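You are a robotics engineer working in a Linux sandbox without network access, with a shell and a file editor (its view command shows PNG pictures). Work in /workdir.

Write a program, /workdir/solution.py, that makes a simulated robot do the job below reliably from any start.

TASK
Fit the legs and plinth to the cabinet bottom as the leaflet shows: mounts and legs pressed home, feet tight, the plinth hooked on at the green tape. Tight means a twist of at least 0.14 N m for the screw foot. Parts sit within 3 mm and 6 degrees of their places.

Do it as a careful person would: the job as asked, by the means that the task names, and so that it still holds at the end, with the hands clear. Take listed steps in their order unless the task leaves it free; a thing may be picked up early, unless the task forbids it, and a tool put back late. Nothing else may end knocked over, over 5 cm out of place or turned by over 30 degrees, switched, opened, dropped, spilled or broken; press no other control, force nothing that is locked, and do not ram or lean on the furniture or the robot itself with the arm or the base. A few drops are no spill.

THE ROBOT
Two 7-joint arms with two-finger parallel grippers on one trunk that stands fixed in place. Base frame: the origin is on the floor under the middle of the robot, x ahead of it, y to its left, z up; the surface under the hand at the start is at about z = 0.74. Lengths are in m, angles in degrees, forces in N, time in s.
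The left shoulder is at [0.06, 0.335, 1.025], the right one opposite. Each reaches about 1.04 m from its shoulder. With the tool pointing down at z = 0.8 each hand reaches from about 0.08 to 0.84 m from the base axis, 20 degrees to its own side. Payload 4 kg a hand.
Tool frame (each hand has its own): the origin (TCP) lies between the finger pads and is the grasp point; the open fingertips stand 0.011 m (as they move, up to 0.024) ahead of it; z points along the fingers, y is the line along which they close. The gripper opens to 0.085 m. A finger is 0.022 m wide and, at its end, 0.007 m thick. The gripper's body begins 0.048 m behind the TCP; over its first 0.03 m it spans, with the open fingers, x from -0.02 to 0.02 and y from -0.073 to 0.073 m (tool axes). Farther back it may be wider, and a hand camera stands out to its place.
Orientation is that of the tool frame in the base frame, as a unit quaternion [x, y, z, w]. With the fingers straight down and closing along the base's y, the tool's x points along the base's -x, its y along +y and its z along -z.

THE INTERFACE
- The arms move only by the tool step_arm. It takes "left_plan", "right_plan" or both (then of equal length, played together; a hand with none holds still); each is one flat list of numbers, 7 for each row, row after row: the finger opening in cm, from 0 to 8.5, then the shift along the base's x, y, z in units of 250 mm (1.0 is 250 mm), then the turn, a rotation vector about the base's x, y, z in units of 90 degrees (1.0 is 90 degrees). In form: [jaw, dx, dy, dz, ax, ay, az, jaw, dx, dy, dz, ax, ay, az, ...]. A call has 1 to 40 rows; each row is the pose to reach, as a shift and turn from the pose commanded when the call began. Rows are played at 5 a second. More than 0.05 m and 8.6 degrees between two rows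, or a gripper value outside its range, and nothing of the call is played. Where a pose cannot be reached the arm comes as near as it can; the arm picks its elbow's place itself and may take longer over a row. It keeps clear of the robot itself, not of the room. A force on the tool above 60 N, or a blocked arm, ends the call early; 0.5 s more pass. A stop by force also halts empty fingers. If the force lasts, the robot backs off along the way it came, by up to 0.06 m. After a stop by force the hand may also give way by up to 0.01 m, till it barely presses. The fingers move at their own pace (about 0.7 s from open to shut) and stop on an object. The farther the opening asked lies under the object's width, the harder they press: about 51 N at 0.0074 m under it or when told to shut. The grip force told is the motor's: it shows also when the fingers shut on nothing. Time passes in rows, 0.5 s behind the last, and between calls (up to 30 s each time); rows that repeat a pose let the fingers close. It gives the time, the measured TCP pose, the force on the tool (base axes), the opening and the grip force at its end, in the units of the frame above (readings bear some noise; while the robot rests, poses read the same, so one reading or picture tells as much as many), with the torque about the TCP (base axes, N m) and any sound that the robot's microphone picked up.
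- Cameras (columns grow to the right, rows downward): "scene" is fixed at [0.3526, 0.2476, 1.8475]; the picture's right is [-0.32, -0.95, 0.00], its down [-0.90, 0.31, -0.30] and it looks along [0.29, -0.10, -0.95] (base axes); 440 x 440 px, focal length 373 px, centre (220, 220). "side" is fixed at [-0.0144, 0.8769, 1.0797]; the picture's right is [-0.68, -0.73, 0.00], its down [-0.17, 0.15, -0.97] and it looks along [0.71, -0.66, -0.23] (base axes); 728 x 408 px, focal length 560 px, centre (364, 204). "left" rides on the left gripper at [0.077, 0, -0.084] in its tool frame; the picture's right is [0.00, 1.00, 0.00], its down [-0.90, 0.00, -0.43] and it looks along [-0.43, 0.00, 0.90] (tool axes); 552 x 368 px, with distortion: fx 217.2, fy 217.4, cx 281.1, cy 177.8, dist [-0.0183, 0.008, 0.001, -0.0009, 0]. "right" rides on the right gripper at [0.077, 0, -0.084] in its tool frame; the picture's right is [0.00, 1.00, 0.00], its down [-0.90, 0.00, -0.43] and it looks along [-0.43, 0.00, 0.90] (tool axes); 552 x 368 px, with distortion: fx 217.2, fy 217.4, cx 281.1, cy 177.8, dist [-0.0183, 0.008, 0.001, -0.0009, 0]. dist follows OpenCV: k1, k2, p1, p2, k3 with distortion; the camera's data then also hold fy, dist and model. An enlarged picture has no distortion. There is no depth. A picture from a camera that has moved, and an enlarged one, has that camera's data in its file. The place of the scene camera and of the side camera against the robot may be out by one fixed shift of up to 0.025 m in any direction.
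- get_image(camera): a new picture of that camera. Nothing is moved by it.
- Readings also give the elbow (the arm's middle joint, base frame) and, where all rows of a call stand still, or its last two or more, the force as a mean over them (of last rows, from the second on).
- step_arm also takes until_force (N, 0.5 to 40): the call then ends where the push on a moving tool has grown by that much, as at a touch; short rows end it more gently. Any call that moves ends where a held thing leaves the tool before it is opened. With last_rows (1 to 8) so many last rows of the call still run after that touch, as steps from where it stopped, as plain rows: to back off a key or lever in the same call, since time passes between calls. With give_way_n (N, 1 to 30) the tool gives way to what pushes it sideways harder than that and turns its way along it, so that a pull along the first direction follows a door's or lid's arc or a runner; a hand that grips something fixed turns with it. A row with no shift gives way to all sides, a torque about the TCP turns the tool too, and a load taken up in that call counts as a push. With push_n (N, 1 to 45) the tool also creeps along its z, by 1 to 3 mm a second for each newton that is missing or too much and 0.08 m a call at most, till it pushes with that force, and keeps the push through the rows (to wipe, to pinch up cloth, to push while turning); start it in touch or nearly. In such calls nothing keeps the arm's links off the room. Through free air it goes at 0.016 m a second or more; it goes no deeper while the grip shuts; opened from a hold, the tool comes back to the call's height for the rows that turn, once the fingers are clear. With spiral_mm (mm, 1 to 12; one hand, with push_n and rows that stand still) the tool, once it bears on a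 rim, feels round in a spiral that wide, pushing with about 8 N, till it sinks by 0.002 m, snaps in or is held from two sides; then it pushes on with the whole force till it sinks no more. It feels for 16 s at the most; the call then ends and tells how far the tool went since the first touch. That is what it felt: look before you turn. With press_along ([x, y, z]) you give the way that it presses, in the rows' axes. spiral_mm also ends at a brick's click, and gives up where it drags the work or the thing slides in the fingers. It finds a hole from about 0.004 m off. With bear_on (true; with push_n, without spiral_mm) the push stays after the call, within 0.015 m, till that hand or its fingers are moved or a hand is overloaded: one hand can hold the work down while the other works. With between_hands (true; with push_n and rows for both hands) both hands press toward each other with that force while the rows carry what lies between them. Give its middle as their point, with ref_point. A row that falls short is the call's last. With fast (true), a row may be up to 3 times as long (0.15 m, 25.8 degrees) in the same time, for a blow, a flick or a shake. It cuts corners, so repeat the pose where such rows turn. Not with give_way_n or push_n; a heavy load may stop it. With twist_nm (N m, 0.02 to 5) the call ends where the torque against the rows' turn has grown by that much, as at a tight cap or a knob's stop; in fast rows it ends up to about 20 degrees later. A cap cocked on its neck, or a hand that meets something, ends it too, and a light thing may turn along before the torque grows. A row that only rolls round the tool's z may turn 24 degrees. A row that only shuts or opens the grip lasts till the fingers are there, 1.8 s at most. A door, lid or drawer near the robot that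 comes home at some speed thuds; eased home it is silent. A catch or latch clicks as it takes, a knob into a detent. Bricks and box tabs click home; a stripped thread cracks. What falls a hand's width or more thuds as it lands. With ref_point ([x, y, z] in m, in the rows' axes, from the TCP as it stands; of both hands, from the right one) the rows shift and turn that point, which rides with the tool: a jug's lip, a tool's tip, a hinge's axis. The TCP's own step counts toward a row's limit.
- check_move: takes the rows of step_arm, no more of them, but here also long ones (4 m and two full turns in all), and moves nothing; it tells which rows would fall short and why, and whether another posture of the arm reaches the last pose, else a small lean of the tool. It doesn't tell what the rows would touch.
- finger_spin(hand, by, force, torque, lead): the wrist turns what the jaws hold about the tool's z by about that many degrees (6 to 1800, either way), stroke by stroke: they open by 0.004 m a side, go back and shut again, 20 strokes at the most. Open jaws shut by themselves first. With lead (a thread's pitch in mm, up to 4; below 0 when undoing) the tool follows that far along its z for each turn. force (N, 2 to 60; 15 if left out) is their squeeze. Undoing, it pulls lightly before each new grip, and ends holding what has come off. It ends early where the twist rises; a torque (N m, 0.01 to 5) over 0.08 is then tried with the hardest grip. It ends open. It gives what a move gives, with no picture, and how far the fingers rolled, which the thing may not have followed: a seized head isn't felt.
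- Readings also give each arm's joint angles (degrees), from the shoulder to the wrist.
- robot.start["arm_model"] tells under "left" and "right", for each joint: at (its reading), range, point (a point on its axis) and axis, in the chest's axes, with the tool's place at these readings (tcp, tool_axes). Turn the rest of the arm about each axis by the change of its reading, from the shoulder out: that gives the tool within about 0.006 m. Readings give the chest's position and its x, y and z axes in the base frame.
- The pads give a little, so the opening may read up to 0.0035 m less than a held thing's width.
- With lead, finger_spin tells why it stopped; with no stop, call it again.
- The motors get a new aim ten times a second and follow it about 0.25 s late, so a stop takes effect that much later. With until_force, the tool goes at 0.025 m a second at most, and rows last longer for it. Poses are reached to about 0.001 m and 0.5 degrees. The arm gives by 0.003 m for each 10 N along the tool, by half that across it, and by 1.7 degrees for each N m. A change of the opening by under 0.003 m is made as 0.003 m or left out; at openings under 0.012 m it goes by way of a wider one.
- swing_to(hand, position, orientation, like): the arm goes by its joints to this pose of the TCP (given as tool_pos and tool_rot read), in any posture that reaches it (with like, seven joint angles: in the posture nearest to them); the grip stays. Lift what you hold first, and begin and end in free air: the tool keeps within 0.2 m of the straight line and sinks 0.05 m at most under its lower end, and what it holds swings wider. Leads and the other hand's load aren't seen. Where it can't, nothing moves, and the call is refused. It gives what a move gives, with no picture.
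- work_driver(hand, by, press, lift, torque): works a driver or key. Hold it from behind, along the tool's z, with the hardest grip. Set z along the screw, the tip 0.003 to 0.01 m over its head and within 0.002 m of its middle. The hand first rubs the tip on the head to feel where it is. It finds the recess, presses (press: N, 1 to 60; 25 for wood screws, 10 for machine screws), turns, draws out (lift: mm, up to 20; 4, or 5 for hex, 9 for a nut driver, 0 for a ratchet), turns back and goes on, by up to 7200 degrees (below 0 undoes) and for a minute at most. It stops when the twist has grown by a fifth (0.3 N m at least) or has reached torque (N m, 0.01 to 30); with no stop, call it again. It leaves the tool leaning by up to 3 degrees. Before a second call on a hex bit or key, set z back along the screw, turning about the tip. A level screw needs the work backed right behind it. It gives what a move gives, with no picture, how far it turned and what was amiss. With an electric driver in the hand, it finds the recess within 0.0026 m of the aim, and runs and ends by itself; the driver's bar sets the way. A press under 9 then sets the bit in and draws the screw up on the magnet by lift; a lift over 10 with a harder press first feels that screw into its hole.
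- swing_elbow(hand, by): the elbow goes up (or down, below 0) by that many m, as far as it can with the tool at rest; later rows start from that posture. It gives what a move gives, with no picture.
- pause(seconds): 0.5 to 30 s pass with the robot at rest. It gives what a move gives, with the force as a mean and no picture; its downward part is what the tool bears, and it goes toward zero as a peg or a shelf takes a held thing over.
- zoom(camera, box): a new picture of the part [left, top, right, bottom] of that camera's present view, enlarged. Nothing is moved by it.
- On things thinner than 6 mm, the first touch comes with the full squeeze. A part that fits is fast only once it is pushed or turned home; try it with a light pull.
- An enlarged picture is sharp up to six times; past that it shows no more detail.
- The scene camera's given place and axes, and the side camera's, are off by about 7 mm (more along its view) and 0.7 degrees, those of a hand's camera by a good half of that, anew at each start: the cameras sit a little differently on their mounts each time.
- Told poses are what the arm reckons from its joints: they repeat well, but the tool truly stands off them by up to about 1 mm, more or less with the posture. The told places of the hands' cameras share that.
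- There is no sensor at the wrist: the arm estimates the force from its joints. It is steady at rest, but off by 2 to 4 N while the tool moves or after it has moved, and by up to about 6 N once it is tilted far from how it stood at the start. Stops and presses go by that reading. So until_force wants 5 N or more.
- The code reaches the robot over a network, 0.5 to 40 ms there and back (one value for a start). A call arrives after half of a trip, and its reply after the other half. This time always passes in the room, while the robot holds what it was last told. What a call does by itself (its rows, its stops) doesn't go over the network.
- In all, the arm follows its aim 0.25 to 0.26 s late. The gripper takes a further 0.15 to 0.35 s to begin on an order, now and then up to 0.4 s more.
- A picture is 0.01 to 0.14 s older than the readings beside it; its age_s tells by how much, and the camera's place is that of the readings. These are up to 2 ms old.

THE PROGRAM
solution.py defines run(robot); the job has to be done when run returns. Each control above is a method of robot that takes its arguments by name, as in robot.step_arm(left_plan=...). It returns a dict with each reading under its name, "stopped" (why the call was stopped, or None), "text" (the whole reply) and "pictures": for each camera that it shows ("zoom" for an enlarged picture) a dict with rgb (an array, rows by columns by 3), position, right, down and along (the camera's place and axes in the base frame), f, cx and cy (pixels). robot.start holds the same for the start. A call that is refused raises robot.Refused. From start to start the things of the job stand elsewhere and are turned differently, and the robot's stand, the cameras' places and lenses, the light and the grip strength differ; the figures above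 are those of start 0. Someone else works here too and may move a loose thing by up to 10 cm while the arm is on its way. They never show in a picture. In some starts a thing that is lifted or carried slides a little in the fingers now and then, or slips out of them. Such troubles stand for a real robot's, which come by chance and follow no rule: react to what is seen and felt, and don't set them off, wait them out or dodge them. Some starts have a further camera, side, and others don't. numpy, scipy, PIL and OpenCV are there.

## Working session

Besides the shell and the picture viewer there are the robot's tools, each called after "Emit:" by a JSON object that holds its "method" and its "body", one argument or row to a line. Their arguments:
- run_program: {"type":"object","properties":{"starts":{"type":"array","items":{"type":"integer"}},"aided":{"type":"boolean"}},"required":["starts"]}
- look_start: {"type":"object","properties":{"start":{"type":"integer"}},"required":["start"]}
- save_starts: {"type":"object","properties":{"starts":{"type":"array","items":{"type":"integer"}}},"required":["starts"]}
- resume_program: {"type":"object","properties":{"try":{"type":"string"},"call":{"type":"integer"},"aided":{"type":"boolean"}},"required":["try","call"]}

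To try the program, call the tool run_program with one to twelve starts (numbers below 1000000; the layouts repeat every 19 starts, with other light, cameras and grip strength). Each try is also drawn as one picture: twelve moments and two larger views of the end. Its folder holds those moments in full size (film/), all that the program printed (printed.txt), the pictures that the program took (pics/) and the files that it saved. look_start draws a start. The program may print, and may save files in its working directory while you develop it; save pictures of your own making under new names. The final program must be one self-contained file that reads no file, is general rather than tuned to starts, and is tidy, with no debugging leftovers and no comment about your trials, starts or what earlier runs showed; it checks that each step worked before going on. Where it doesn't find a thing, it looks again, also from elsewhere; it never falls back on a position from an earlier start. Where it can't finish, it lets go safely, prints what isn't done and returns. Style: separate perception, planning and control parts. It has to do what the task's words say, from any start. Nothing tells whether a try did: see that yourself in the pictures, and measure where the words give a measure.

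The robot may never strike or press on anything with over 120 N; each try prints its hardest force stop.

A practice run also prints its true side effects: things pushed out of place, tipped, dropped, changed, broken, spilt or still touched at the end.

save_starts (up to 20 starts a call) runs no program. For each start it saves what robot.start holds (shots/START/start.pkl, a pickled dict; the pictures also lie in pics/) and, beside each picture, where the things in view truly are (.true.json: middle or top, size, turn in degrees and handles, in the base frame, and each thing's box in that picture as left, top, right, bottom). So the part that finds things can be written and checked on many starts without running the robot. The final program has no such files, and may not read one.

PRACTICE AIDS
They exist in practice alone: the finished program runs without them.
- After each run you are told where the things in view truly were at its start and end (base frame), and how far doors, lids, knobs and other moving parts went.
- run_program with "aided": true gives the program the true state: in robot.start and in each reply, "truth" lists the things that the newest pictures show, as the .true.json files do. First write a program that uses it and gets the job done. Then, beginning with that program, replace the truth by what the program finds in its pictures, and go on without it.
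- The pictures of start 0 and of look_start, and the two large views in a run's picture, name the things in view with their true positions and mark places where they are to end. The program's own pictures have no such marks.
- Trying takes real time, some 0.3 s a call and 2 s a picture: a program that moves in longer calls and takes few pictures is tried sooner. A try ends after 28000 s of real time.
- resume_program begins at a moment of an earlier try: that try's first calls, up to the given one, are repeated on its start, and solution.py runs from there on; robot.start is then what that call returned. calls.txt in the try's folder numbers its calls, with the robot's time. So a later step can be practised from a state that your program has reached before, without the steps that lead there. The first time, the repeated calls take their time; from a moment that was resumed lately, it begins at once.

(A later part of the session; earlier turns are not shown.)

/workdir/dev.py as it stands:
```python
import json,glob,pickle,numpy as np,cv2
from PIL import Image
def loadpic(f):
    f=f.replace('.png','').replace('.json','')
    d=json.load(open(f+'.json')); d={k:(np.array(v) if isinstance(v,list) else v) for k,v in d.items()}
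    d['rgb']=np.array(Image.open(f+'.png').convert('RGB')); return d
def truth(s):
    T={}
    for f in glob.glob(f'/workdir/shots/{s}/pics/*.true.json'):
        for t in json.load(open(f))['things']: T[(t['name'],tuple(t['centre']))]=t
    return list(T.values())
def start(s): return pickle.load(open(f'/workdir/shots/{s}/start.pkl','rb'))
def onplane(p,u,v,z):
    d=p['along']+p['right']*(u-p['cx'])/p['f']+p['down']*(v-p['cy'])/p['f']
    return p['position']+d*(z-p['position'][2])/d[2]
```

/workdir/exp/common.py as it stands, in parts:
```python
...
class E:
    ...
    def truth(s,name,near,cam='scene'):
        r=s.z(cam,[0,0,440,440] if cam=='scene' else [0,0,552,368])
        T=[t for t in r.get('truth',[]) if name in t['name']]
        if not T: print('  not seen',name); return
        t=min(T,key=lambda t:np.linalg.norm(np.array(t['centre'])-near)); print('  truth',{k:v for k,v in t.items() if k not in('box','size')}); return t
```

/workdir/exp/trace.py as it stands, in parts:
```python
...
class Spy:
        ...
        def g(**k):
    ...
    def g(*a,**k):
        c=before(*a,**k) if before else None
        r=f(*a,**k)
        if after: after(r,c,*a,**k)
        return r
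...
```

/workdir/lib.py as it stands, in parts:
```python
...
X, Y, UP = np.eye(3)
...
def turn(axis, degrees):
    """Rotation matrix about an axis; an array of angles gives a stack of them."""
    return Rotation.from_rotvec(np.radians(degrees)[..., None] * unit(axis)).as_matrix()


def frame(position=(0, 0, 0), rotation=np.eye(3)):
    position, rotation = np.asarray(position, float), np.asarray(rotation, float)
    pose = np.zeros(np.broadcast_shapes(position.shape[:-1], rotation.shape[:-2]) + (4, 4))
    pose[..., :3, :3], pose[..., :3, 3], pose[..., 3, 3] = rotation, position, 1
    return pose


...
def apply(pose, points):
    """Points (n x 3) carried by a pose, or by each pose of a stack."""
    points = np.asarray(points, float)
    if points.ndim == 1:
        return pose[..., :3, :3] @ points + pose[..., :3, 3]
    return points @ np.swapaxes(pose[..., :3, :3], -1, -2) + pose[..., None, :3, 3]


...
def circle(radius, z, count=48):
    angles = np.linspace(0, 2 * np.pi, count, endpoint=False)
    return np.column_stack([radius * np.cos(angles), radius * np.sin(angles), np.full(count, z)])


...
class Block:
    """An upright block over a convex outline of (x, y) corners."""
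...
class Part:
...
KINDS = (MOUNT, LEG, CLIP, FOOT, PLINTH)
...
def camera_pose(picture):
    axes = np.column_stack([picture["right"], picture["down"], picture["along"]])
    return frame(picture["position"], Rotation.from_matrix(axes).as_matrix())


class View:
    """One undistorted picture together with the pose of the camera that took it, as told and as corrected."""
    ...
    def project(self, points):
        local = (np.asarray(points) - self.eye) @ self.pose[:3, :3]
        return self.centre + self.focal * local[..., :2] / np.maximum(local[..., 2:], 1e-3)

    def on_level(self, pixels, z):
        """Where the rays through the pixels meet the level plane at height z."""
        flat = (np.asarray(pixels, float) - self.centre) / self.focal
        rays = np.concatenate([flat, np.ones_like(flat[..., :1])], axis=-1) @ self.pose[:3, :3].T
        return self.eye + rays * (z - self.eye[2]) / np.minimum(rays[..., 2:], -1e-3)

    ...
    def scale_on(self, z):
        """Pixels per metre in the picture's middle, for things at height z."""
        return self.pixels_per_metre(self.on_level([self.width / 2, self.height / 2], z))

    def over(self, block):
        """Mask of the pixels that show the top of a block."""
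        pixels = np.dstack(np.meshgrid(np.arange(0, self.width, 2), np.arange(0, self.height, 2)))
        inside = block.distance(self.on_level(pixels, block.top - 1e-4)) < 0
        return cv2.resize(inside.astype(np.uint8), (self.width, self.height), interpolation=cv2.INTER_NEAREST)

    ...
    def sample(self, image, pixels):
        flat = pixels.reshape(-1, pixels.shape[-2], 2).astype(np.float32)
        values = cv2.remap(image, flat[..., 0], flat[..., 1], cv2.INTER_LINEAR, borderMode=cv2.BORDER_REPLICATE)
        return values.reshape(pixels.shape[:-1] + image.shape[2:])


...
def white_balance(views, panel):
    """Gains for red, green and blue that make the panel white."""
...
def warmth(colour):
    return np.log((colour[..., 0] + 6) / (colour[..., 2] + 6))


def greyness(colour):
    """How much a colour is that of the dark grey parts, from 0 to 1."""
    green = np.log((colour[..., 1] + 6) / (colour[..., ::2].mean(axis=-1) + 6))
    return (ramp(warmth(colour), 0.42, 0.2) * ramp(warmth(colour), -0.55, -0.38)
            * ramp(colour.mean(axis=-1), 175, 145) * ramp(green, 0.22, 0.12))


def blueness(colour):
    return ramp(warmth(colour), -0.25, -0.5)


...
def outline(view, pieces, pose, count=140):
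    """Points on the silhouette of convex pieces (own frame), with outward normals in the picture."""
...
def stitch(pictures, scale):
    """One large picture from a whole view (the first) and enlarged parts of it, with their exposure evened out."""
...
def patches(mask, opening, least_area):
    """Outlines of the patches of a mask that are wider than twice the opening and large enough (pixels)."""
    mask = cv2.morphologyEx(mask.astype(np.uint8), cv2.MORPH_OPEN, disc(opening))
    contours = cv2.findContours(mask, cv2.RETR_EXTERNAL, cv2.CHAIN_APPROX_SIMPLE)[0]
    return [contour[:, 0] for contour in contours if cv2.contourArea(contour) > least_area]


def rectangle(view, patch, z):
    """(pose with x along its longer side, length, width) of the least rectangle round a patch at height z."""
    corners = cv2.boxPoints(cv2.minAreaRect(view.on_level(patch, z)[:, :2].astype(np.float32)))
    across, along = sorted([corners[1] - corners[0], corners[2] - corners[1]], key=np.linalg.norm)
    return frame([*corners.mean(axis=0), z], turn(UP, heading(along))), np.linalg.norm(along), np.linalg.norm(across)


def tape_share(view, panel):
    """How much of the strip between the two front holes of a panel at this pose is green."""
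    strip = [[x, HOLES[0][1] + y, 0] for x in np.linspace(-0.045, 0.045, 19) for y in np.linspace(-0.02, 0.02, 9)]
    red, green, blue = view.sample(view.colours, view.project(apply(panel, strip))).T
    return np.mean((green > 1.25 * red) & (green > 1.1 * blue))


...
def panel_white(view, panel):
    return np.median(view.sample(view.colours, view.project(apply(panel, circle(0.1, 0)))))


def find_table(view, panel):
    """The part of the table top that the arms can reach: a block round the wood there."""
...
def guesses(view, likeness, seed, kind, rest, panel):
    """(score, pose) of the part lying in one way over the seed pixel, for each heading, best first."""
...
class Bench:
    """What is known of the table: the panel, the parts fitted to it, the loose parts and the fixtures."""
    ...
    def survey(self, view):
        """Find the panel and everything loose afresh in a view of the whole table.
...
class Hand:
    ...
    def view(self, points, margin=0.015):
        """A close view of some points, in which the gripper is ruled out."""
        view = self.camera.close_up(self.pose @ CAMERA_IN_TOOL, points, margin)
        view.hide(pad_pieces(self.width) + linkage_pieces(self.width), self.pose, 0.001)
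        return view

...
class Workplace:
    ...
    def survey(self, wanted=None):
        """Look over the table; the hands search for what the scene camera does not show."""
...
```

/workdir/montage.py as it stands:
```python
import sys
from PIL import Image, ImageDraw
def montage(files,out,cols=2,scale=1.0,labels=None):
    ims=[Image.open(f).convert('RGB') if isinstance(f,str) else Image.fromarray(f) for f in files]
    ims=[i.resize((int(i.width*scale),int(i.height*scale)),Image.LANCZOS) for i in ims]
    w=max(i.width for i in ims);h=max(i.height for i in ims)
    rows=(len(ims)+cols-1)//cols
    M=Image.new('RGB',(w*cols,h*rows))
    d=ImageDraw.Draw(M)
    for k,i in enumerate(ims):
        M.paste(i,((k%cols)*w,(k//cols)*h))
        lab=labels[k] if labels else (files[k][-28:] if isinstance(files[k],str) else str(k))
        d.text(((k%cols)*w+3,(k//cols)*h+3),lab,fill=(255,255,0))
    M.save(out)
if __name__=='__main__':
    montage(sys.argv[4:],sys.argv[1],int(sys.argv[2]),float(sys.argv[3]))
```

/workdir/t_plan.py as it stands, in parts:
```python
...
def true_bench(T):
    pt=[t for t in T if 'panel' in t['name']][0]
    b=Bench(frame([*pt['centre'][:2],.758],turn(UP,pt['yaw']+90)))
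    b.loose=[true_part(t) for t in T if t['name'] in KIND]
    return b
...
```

```bash
cd /workdir && head -70 runs/013_start0/printed.txt | cut -c1-260; ls runs/013_start0 | tr '\n' ' '; tail -3 runs/013_start0/calls.txt | cut -c1-200
```

```text
[   1    7.3]    swing l {'hand': 'left'} [ 249.5  680.2 1079.9] F [1.2, 0.4, 0.3] M [-0.06, 0.15, 0.03] w 0.0851 |  | 
[   2   14.4]    swing r {'hand': 'right'} [ 249.3 -680.1 1080.2] F [-1.0, 1.7, -0.3] M [-0.18, -0.08, 0.01] w 0.0851 |  | 
[  12   14.4] survey panel err [-11.3  33.1  -0. ] yaw 0.44/0.0 loose p c m f m f f m m l l l f missing [0, 1, 1, 0, 0] signs 1 rack True
[  30   47.6]  calib 4 [-3.5  1.2  4.1] [-3.1 -0.8  0.8]  panel err [-0.4 -0.2  0.9] yaw 0.01/0.0
[  33   51.0]  calib 4 [-3.   0.8  5.1] [-3.  -1.4  0.7] 2 panel err [-0.2 -0.3 -0.1] yaw 0.01/0.0
[  54   84.8]  calib 4 [ 0.1 -2.7 -3. ] [-0.5  0.7 -1.3]  panel err [-0.1 -0.8 -2.1] yaw -0.10/0.0
[  59   94.1]  calib 4 [ 0.2 -2.  -4.4] [-0.6  0.6 -1.4] 2 panel err [-0.4 -1.  -0.5] yaw -0.10/0.0
[  60   94.1]    check: right hand would fall short: row 25, 26, 27, 28, 29, 30, 31, 32, 33, 34, 35, 36, 37, 38, 39, 40 (row 25: joint 6, 7 at its end (1 is at the shoulder); short by 0.029 m an
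[  69  103.5]  calib 1 [ 22.5 -14.9   1.8] [2.7 3.3 4.6]  panel err [-0.3 -0.6 -0.3] yaw -0.04/0.0
[  69  103.5] === mount 1 attempt 0
[  74  103.5] survey panel err [-0.4 -0.6 -0.3] yaw -0.03/0.0 loose p c m f m f m f m l l l l missing [0, 0, 1, 1, 0] signs 1 rack True
[  79  114.5]  search []
[  83  117.4]  search []
[  87  121.5]  search []
[  91  125.6]  search []
[  95  129.9]  search []
[  99  134.2]  search []
[ 107  145.8]  search []
[ 111  150.7]  search ['foot err [ 83.5 267.2  11.9] tilt 90.0/0 yaw 179.4/-127.0']
[ 115  156.4]  search []
[ 119  160.5]  search []
[ 123  164.6]  search []
[ 127  168.7]  search []
[ 127  168.7]  plan mount [596.4 440.  759.4] L cost 0.7 lean 15 w 0.041 final True cpu 0.2
[ 131  174.0]  refind mount sup 1.25 moved [-0.7 -0.   4.3] err [-0.3  0.  -0.3] tilt 0.0/0 yaw 30.2/-90.0
[ 139  186.0]  held mount shift [ 0.2  0.6 -0.2] turn [0.  0.4 0.1] err [ 0.5 -0.3  0.5] tilt 0.5/0 yaw 106.4/-121.0 | before err [0.7 0.3 0.2] tilt 0.4/0 yaw 57.1/-121.0
[ 140  186.0]  sight 1 True [ 0.5  0.6 -0. ] panel err [ 0.1 -0.  -0.3] yaw -0.03/0.0
[ 142  198.0]    step_ l {'push_n': 45, 'spiral_mm': 4} [727.    4.5 789. ] F [-8.8, 3.8, 10.0] M [-0.03, -0.15, 0.02] w 0.04 |  | the left tool went since the first touch: [0.006, 0.0076, 0.0]
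[ 154  225.1]    step_ r {'push_n': 45} [733.   -1.5 803.6] F [-14.9, -7.6, 41.5] M [0.49, 0.12, 0.48] w 0.0347 |  | heard: snap
[ 155  226.4]    step_ r {} [722.2  -4.1 814.3] F [0.1, 1.4, 1.1] M [0.01, -0.01, 0.07] w 0.0403 | in row 5 (right hand): the held thing left the tool; the commanded pose is now the measured one | 
Trouble: the right hand did not arrive: stopped in row 5 (right hand): the held thing left the tool; the commanded pose is now the measured one.
[ 157  230.1] === mount 1 attempt 1
[ 157  230.1] === mount 3 attempt 0
[ 165  237.4] survey panel err [-0.1 -0.2 -0.3] yaw 0.86/1.0 loose p c f m f m f m l l l f l missing [0, 0, 1, 0, 0] signs 1 rack True
[ 165  237.4]  plan mount [682.7 440.1 759.4] L cost 0.5 lean 0 w 0.041 final True cpu 0.2
[ 170  250.4]  refind mount sup 1.25 moved [-0.8 -0.1  5.1] err [-0.1 -0.   0.5] tilt 0.0/0 yaw -168.1/-90.0
[ 178  261.6]  held mount shift [ 0.7  0.4 -0.7] turn [ 0.1 -4.   0. ] err [0.  0.  0.7] tilt 3.9/0 yaw -93.3/-178.0 | before err [ 0.5  0.8 -0. ] tilt 0.3/0 yaw 164.6/-178.0
[ 179  261.6]  sight 3 True [ 0.5  0.6 -0. ] panel err [ 0.4  0.4 -0.3] yaw 0.86/1.0
[ 181  281.5]    step_ l {'push_n': 45, 'spiral_mm': 4} [714.9 314.8 788.2] F [-1.5, -10.5, 9.3] M [-0.05, 0.03, 0.02] w 0.04 |  | the left tool went since the first touch: [-0.0083, 0.001, -0.0015]
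[ 189  295.0]    step_ l {'push_n': 45} [723.4 311.4 809.2] F [-19.0, 1.9, 45.8] M [-0.24, 0.53, -0.31] w 0.0304 |  | heard: snap
[ 190  296.5]    step_ l {} [722.3 312.5 823.6] F [-1.6, -0.4, -0.4] M [-0.03, -0.13, 0.08] w 0.0307 | in row 5 (left hand): the held thing left the tool; the commanded pose is now the measured one | 
Trouble: the left hand did not arrive: stopped in row 5 (left hand): the held thing left the tool; the commanded pose is now the measured one.
[ 192  300.2] === mount 3 attempt 1
[ 192  300.2] === mount 0 attempt 0
[ 200  306.3] survey panel err [-0.5 -0.4 -0.3] yaw 1.80/2.0 loose p c f f f m m l l l f l missing [0, 0, 1, 0, 0] signs 1 rack True
[ 200  306.3]  plan mount [510.2 440.  759.5] L cost 0.6 lean 0 w 0.041 final True cpu 0.1
[ 205  319.5]  refind mount sup 1.23 moved [-0.  -0.2  5.2] err [ 0.2 -0.2  0.6] tilt 0.0/0 yaw -25.7/-90.0
[ 210  325.6]    check: left hand would fall short: row 19, 20, 21, 22, 23, 24, 25, 26, 27, 28, 29, 30, 31, 32, 33, 34, 35, 36, 37, 38, 39, 40 (row 19: joint 6, 7 at its end (1 is at the shoulde
[ 214  333.1]  held mount shift [ 0.6  0.3 -0.3] turn [ 0.  -4.4 -0. ] err [ 0.3 -0.2  0.9] tilt 4.3/0 yaw -42.3/79.0 | before err [0.2 0.5 0.5] tilt 0.5/0 yaw 51.5/79.0
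[ 215  333.1]  sight 0 True [0.4 0.3 0. ] panel err [-0.1 -0.1 -0.3] yaw 1.80/2.0
[ 217  350.9]    step_ l {'push_n': 45, 'spiral_mm': 4} [562.2   3.9 790.7] F [-5.2, 5.1, 8.4] M [-0.12, -0.07, 0.05] w 0.0408 |  | the left tool went since the first touch: [0.0087, 0.005, -0.0011]
[ 225  363.3]    step_ l {'push_n': 45} [554.3  -7.4 784.1] F [-16.2, 7.2, 46.2] M [0.48, -0.47, 0.22] w 0.032 |  | heard: snap
[ 226  364.8]    step_ l {} [554.4  -0.3 801.8] F [-2.6, -3.1, -1.5] M [0.22, -0.2, -0.02] w 0.0312 | in row 5 (left hand): the held thing left the tool; the commanded pose is now the measured one | 
Trouble: the left hand did not arrive: stopped in row 5 (left hand): the held thing left the tool; the commanded pose is now the measured one.
[ 228  368.4] === mount 0 attempt 1
[ 228  368.4] === mount 2 attempt 0
Trouble: the panel is not seen.
[ 236  375.3] === mount 2 attempt 1
Trouble: the panel is not seen.
[ 241  375.3] === mount 2 attempt 2
Trouble: the panel is not seen.
[ 246  375.3] === mount 2 attempt 3
Trouble: the panel is not seen.
[ 251  375.3] === mount 2 attempt 4
Trouble: the panel is not seen.
[ 256  375.3] === mount 2 attempt 5
Trouble: the panel is not seen.
Not done: mount at the near hole away from the tape
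[ 261  375.3] END
FINAL mount 1 err [-0.  -0.3 -0.2] tilt 0.0/0 yaw 0.0/-121.0
calls.txt film film.png k0131_refind.pkl k0139_held.pkl k0140_sight.pkl k0170_refind.pkl k0178_held.pkl k0179_sight.pkl k0205_refind.pkl k0214_held.pkl k0215_sight.pkl pics printed.txt solution.py state0069.pkl state0157.pkl state0192.pkl state0228.pkl state0236.pkl state0241.pkl state0246.pkl state0251.pkl state0256.pkl v0012_survey.jpg v0074_survey.jpg v0079_search.jpg v0083_search.jpg v0087_search.jpg v0091_search.jpg v0095_search.jpg v0099_search.jpg v0107_search.jpg v0111_search.jpg v0115_search.jpg v0119_search.jpg v0123_search.jpg v0127_search.jpg v0131_refind.jpg v0139_held.jpg v0140_sight.jpg v0165_survey.jpg v0170_refind.jpg v0178_held.jpg v0179_sight.jpg v0200_survey.jpg v0205_refind.jpg v0214_held.jpg v0215_sight.jpg 260 379.2 s zoom
261 379.3 s zoom
262 379.8 s zoom
```

```bash
cd /workdir && R=runs/013_start0 && ls $R/pics | tail -5 && python3 montage.py view/a.png 2 0.8 $R/v0074_survey.jpg $R/v0200_survey.jpg && python3 montage.py view/b.png 4 0.7 $R/v0079_search.jpg $R/v0083_search.jpg $R/v0087_search.jpg $R/v0111_search.jpg $R/v0131_refind.jpg $R/v0139_held.jpg $R/v0140_sight.jpg $R/v0178_held.jpg
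```

```text
298_zoom.png
299_zoom.json
299_zoom.png
300_zoom.json
300_zoom.png
```

View /workdir/view/a.png

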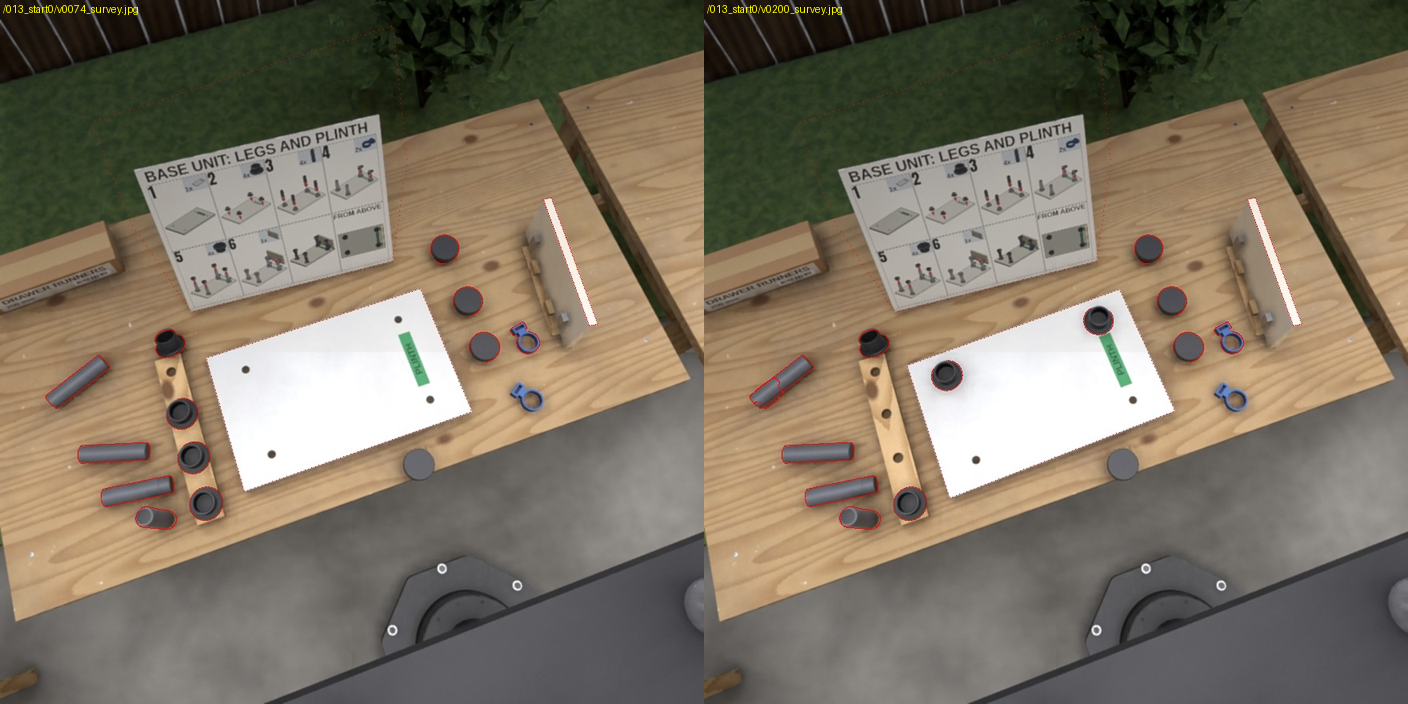

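View /workdir/view/b.png

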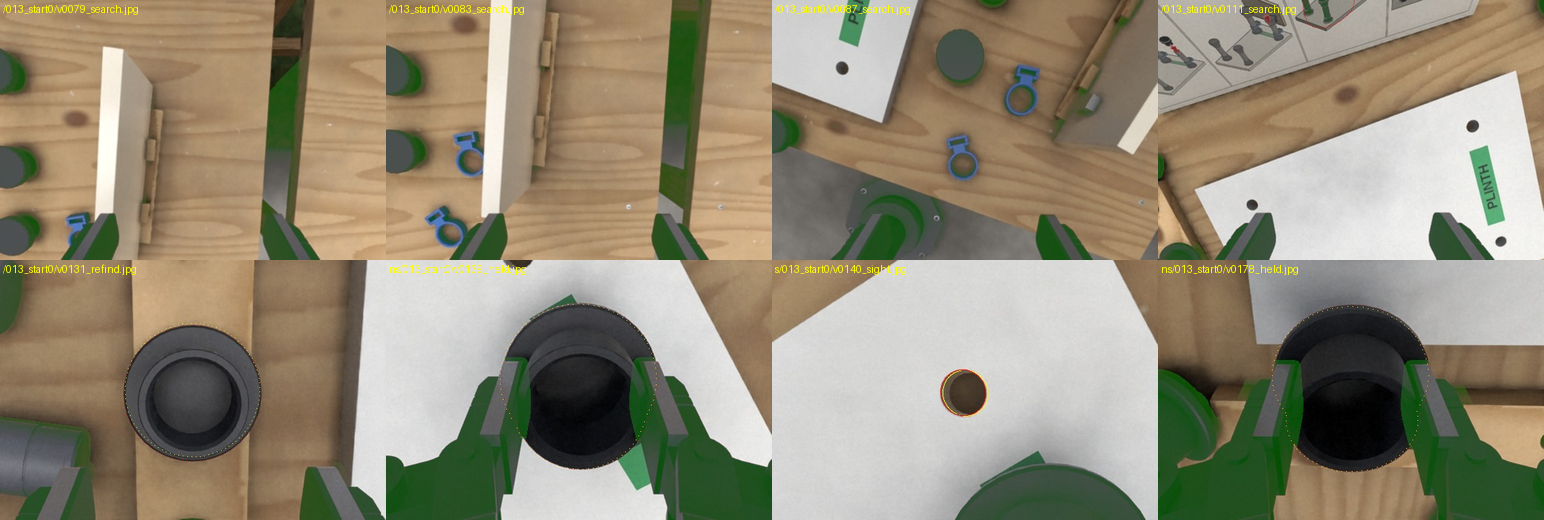

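```bash
cd /workdir && cat > t_common.py <<'EOF'
from lib import *
from dev import *
from montage import montage
import time,sys,os
np.set_printoptions(precision=2,suppress=True,linewidth=200)
K={k.name:k for k in KINDS}
def draw(v,pieces,pose,im=None,col=(255,0,0),count=200):
    if im is None: im=np.clip(v.colours,0,255).astype(np.uint8).copy(); im[v.hidden>0,1]=np.maximum(im[v.hidden>0,1],70)
    for p in np.clip(v.project(apply(pose,outline(v,pieces,pose,count)[0])),-9,9999): cv2.circle(im,(int(round(p[0])),int(round(p[1]))),0,col,-1)
    return im
def kview(f):
    d=pickle.load(open(f,'rb')); v=View.__new__(View)
    v.colours=d['rgb'].astype(np.float32); v.height,v.width=v.colours.shape[:2]
    v.hidden=np.unpackbits(d['hidden'])[:v.height*v.width].reshape(v.height,v.width).copy()
    v.pose,v.told,v.focal,v.centre=d['pose'],d['told'],d['focal'],d['centre']
    return v,d
def bench_of(s):
    b=Bench(s['panel']); b.fitted={(K[k],h):v for (k,h),v in s['fitted'].items()}; b.loose=[Part(K[k],p) for k,p in s['loose']]
    b.rack,b.stand,b.signs=s['rack'],s['stand'],[Block(c,.74,t) for c,t in s['signs']]
    return b
EOF
cat > t_dbg.py <<'EOF'
from t_common import *
R='runs/013_start0/'
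fs=sorted(glob.glob(R+'pics/*zoom.png')); P=[loadpic(f) for f in fs]
sc=[i for i,p in enumerate(P) if p['rgb'].shape[0]==440 and p['f']<500]
s=pickle.load(open(R+'state0228.pkl','rb')); c=s['cams'][2]
ims=[]
for i in (sc[3],sc[-2]):
    v=View(stitch([P[i]]+P[i-4:i],2),camera_pose(c[0]),c[1],c[2])
    z=.758; whiteness = cv2.blur(v.colours.min(axis=2), (3, 3)); scale=v.scale_on(z)
    for share in (0.8,0.7,0.88,0.6):
        for patch in patches(whiteness > share * np.percentile(whiteness, 98.5), 0.012 * scale, 0.04 * scale ** 2):
            pose,l,w=rectangle(v,patch,z); print(share,l,w,[tape_share(v,pose@frame(rotation=turn(UP,a))) for a in(90,-90)])
    ims.append(np.clip(v.colours,0,255).astype(np.uint8))
    if i==sc[3]:
        p=v.project([0.5,-0.183,0.754]).astype(int); print(v.colours[p[1]-20:p[1]+20:3,p[0]-20:p[0]+20:3].reshape(-1,3)[::7].round())
        b=blueness(v.colours); ims.append(np.dstack([b*255,greyness(v.colours)*255,b*255]).astype(np.uint8))
montage(ims,'view/a.png',3,0.6)
EOF
python3 t_dbg.py
```

```text
0.8 0.43864247 0.26180694 [np.float64(0.0), np.float64(0.5555555555555556)]
0.7 0.44024268 0.26386917 [np.float64(0.0), np.float64(0.5555555555555556)]
0.88 0.43734995 0.2596286 [np.float64(0.0), np.float64(0.5555555555555556)]
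0.6 0.4416887 0.26543063 [np.float64(0.0), np.float64(0.5555555555555556)]
[[193. 163. 126.]
 [201. 168. 129.]
 [188. 158. 121.]
 [190. 160. 123.]
 [180. 151. 115.]
 [179. 150. 114.]
 [167. 139. 107.]
 [162. 135. 105.]
 [141. 125. 115.]
 [123. 130. 162.]
 [104. 113. 146.]
 [ 63.  74. 108.]
 [ 45.  45.  59.]
 [109.  89.  72.]
 [152. 128. 103.]
 [120.  96.  73.]
 [174. 145. 109.]
 [144. 119.  92.]
 [182. 151. 114.]
 [150. 125.  96.]
 [182. 149. 111.]
 [132. 109.  89.]
 [182. 148. 109.]
 [102. 104. 128.]
 [206. 173. 134.]
 [ 63.  78. 117.]
 [207. 174. 134.]
 [120.  99.  85.]]
0.8 0.36487105 0.26227576 [np.float64(0.0), np.float64(0.0)]
0.7 0.36715078 0.26389056 [np.float64(0.0), np.float64(0.0)]
0.88 0.3602857 0.26017275 [np.float64(0.0), np.float64(0.0)]
0.6 0.37377983 0.26559502 [np.float64(0.0), np.float64(0.0)]
```

View /workdir/view/a.png

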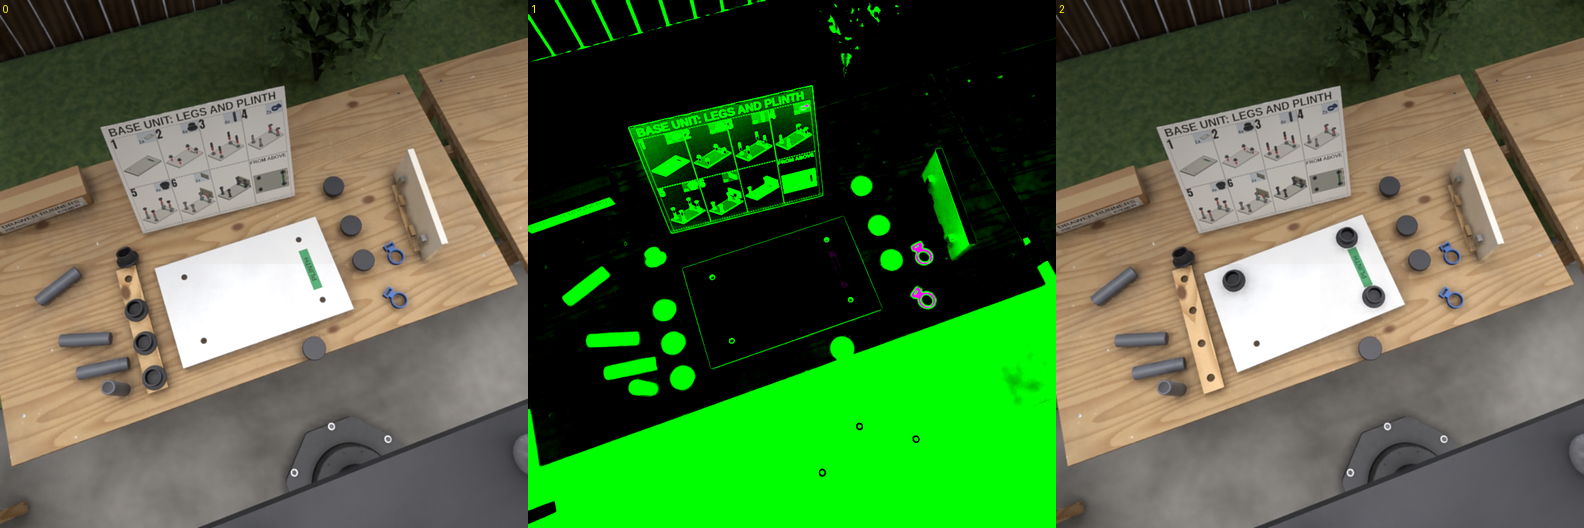

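```bash
cd /workdir && cat > t_dbg.py <<'EOF'
from t_common import *
import lib
R='runs/013_start0/'
fs=sorted(glob.glob(R+'pics/*zoom.png')); P=[loadpic(f) for f in fs]
sc=[i for i,p in enumerate(P) if p['rgb'].shape[0]==440 and p['f']<500]
s=pickle.load(open(R+'state0069.pkl','rb')); c=s['cams'][2]
i=sc[3]; v=View(stitch([P[i]]+P[i-4:i],2),camera_pose(c[0]),c[1],c[2])
b=bench_of(s)
oi=lib.identify; of=lib.fit_resting; ims=[]
def ident(view,likeness,seed,choices,panel):
    global L; L=[]
    r=oi(view,likeness,seed,choices,panel)
    if r is None or r.support<0.9:
        print(view.on_level(seed,.75),r and (r.kind.name,r.support),[(k.name,round(g[0],2)) for k,rest in choices for g in guesses(view,likeness,seed,k,rest,panel)[:1]],[(k.name,round(f.support,2),round(f.seen,2)) for k,f in L])
        for k,f in L[:3]:
            x,y=seed.astype(int); ims.append(cv2.resize(draw(view,k.pieces,f.pose,count=60)[y-40:y+40,x-40:x+40],None,fx=4,fy=4,interpolation=cv2.INTER_NEAREST))
    return r
def fr(views,kind,pose,reach):
    f=of(views,kind,pose,reach); L.append((kind,f)); return f
L=[]; lib.identify=ident; lib.fit_resting=fr
b.survey(v)
montage(ims[:12],'view/a.png',4,1)
EOF
python3 t_dbg.py
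```

```text
[0.81 0.62 0.75] None [('mount', np.float64(0.41)), ('mount', np.float64(0.43)), ('leg', np.float64(0.61)), ('leg', np.float64(0.21)), ('foot', np.float64(0.37))] [('leg', np.float64(0.58), np.float64(1.0)), ('leg', np.float64(0.52), np.float64(1.0))]
[0.83 0.57 0.75] ('leg', np.float64(0.8071428571428572)) [('mount', np.float64(0.38)), ('mount', np.float64(0.42)), ('leg', np.float64(0.62)), ('leg', np.float64(0.28)), ('foot', np.float64(0.38))] [('leg', np.float64(0.61), np.float64(1.0)), ('leg', np.float64(0.44), np.float64(1.0))]
[1.02 0.51 0.75] None [('mount', np.float64(0.37)), ('mount', np.float64(0.39)), ('leg', np.float64(0.39)), ('leg', np.float64(0.36)), ('foot', np.float64(0.34))] []
[1.02 0.54 0.75] None [('mount', np.float64(0.37)), ('mount', np.float64(0.38)), ('leg', np.float64(0.39)), ('leg', np.float64(0.35)), ('foot', np.float64(0.36))] []
[1.02 0.57 0.75] None [('mount', np.float64(0.36)), ('mount', np.float64(0.38)), ('leg', np.float64(0.38)), ('leg', np.float64(0.35)), ('foot', np.float64(0.34))] []
[1.02 0.6  0.75] None [('mount', np.float64(0.36)), ('mount', np.float64(0.39)), ('leg', np.float64(0.39)), ('leg', np.float64(0.34)), ('foot', np.float64(0.34))] []
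[1.02 0.63 0.75] None [('mount', np.float64(0.36)), ('mount', np.float64(0.39)), ('leg', np.float64(0.41)), ('leg', np.float64(0.34)), ('foot', np.float64(0.33))] [('leg', np.float64(0.46), np.float64(0.77))]
[1.02 0.66 0.75] None [('mount', np.float64(0.37)), ('mount', np.float64(0.39)), ('leg', np.float64(0.42)), ('leg', np.float64(0.35)), ('foot', np.float64(0.37))] [('leg', np.float64(0.47), np.float64(0.69))]
[1.01 0.69 0.75] None [('mount', np.float64(0.42)), ('mount', np.float64(0.45)), ('leg', np.float64(0.43)), ('leg', np.float64(0.39)), ('foot', np.float64(0.4))] [('mount', np.float64(0.32), np.float64(0.53)), ('mount', np.float64(0.38), np.float64(0.58)), ('mount', np.float64(0.44), np.float64(0.48)), ('leg', np.float64(0.47), np.float64(0.67)), ('leg', np.float64(0.25), np.float64(0.34))]Traceback (most recent call last):
  File "/workdir/t_dbg.py", line 21, in <module>
    b.survey(v)
    ~~~~~~~~^^^
  File "/workdir/lib.py", line 932, in survey
    self.gather(view)
    ~~~~~~~~~~~^^^^^^
  File "/workdir/lib.py", line 947, in gather
    found = find_parts(view, area, choices, self.panel) if choices else []
            ~~~~~~~~~~^^^^^^^^^^^^^^^^^^^^^^^^^^^^^^^^^
  File "/workdir/lib.py", line 764, in find_parts
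    part = identify(view, likeness, np.array([column, row], float), choices, panel)
  File "/workdir/t_dbg.py", line 16, in ident
    x,y=seed.astype(int); ims.append(cv2.resize(draw(view,k.pieces,f.pose,count=60)[y-40:y+40,x-40:x+40],None,fx=4,fy=4,interpolation=cv2.INTER_NEAREST))
                                     ~~~~~~~~~~^^^^^^^^^^^^^^^^^^^^^^^^^^^^^^^^^^^^^^^^^^^^^^^^^^^^^^^^^^^^^^^^^^^^^^^^^^^^^^^^^^^^^^^^^^^^^^^^^^^^^^^^^
cv2.error: OpenCV(4.12.0) /io/opencv/modules/imgproc/src/resize.cpp:4208: error: (-215:Assertion failed) !ssize.empty() in function 'resize'
```

View /workdir/view/a.png

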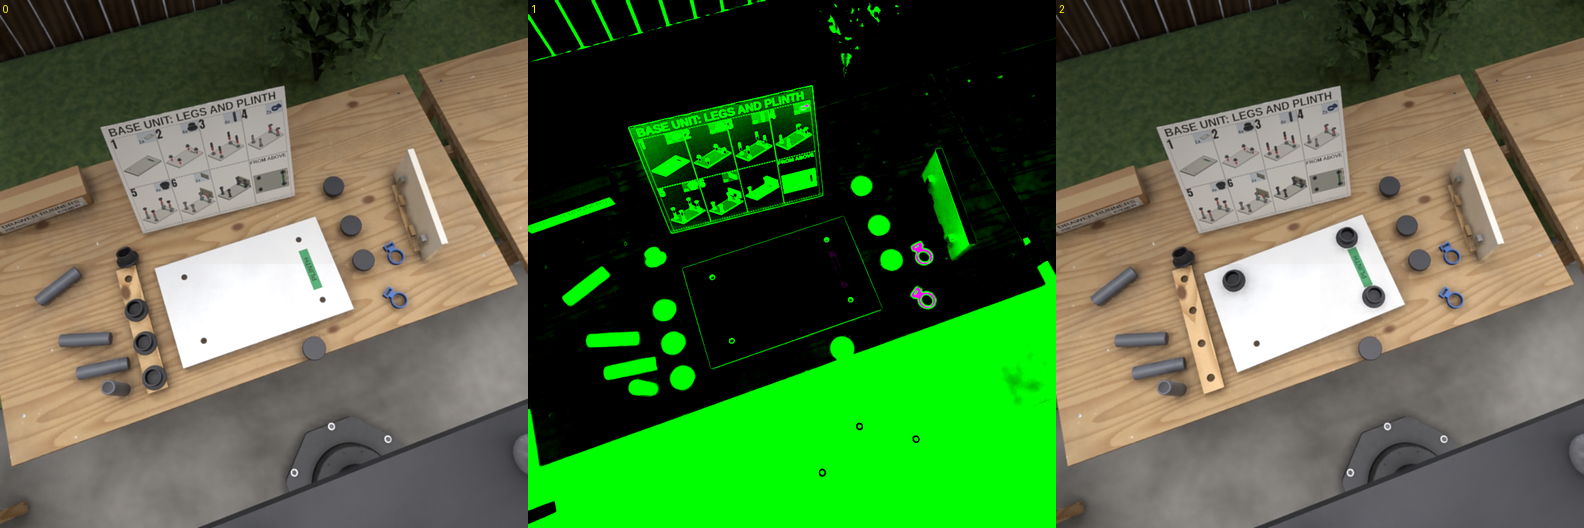

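```bash
cd /workdir && cat > t_dbg.py <<'EOF'
from t_common import *
from t_plan import true_bench
ims=[]
for s in range(19):
    p=start(s)['pictures']['scene']; b=true_bench(truth(s)); v=View(p,camera_pose(p)); bal=white_balance([v],b.panel); v=View(p,camera_pose(p),balance=bal)
    pts=apply(b.panel,[[x,y,-0.018] for x in np.linspace(-.15,.2,20) for y in np.r_[np.linspace(-.45,-.27,10),np.linspace(.38,.6,10)]])
    c=v.sample(v.colours,v.project(pts)); w=warmth(c); c=c[w>0.25]
    print(s,bal,np.median(c,axis=0),np.percentile(warmth(c),[10,50,90]),np.median(c[:,0]/c[:,1]).round(2),'white',panel_white(v,b.panel))
    t=find_table(v,b.panel); im=np.clip(v.colours,0,255).astype(np.uint8); im[v.over(t)==0]//=3; ims.append(im)
montage(ims,'view/a.png',5,0.7)
EOF
python3 t_dbg.py
```

```text
0 [1. 1. 1.] [174.03 145.26 110.56] [0.37 0.44 0.48] 1.2 white 235.57623
1 [0.92 0.99 1.1 ] [140.79 114.29  83.22] [0.38 0.49 0.54] 1.23 white 202.93228
2 [1. 1. 1.] [160.42 132.41  98.09] [0.42 0.47 0.51] 1.21 white 216.54263
3 [0.95 0.99 1.06] [129.21 105.11  77.54] [0.43 0.48 0.53] 1.23 white 192.21191
4 [0.97 0.98 1.05] [180.93 149.29 108.74] [0.44 0.49 0.54] 1.21 white 233.91873
5 [0.96 0.98 1.06] [139.75 113.56  82.85] [0.45 0.49 0.53] 1.23 white 203.02104
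6 [0.96 0.99 1.06] [163.37 134.58  98.1 ] [0.45 0.49 0.54] 1.21 white 223.27664
7 [0.92 0.96 1.14] [155.13 126.62  92.85] [0.43 0.48 0.53] 1.21 white 214.41795
8 [0.95 0.99 1.07] [135.3  109.6   80.27] [0.43 0.48 0.55] 1.23 white 191.4781
9 [0.94 1.   1.08] [159.25 131.28  94.65] [0.44 0.49 0.54] 1.21 white 214.12686
10 [0.92 0.99 1.11] [149.99 122.3   89.11] [0.38 0.49 0.54] 1.23 white 208.99445
11 [0.95 1.01 1.05] [145.23 118.32  87.71] [0.39 0.48 0.53] 1.22 white 208.5459
12 [0.97 0.99 1.04] [168.39 140.22 103.47] [0.39 0.47 0.52] 1.2 white 235.4642
13 [0.97 0.99 1.05] [154.85 126.92  93.07] [0.44 0.48 0.52] 1.22 white 219.10239
14 [0.99 0.99 1.01] [145.45 118.8   87.91] [0.44 0.48 0.51] 1.23 white 202.84543
15 [0.98 0.99 1.04] [133.71 108.8   80.6 ] [0.41 0.48 0.53] 1.22 white 174.74957
16 [1.02 1.01 0.98] [132.57 107.6   79.95] [0.38 0.47 0.51] 1.22 white 192.94171
17 [0.98 0.99 1.03] [153.74 126.16  92.36] [0.44 0.48 0.53] 1.22 white 185.38824
18 [0.94 0.97 1.11] [232.61 189.97 143.49] [0.36 0.45 0.52] 1.22 white 245.18532
```

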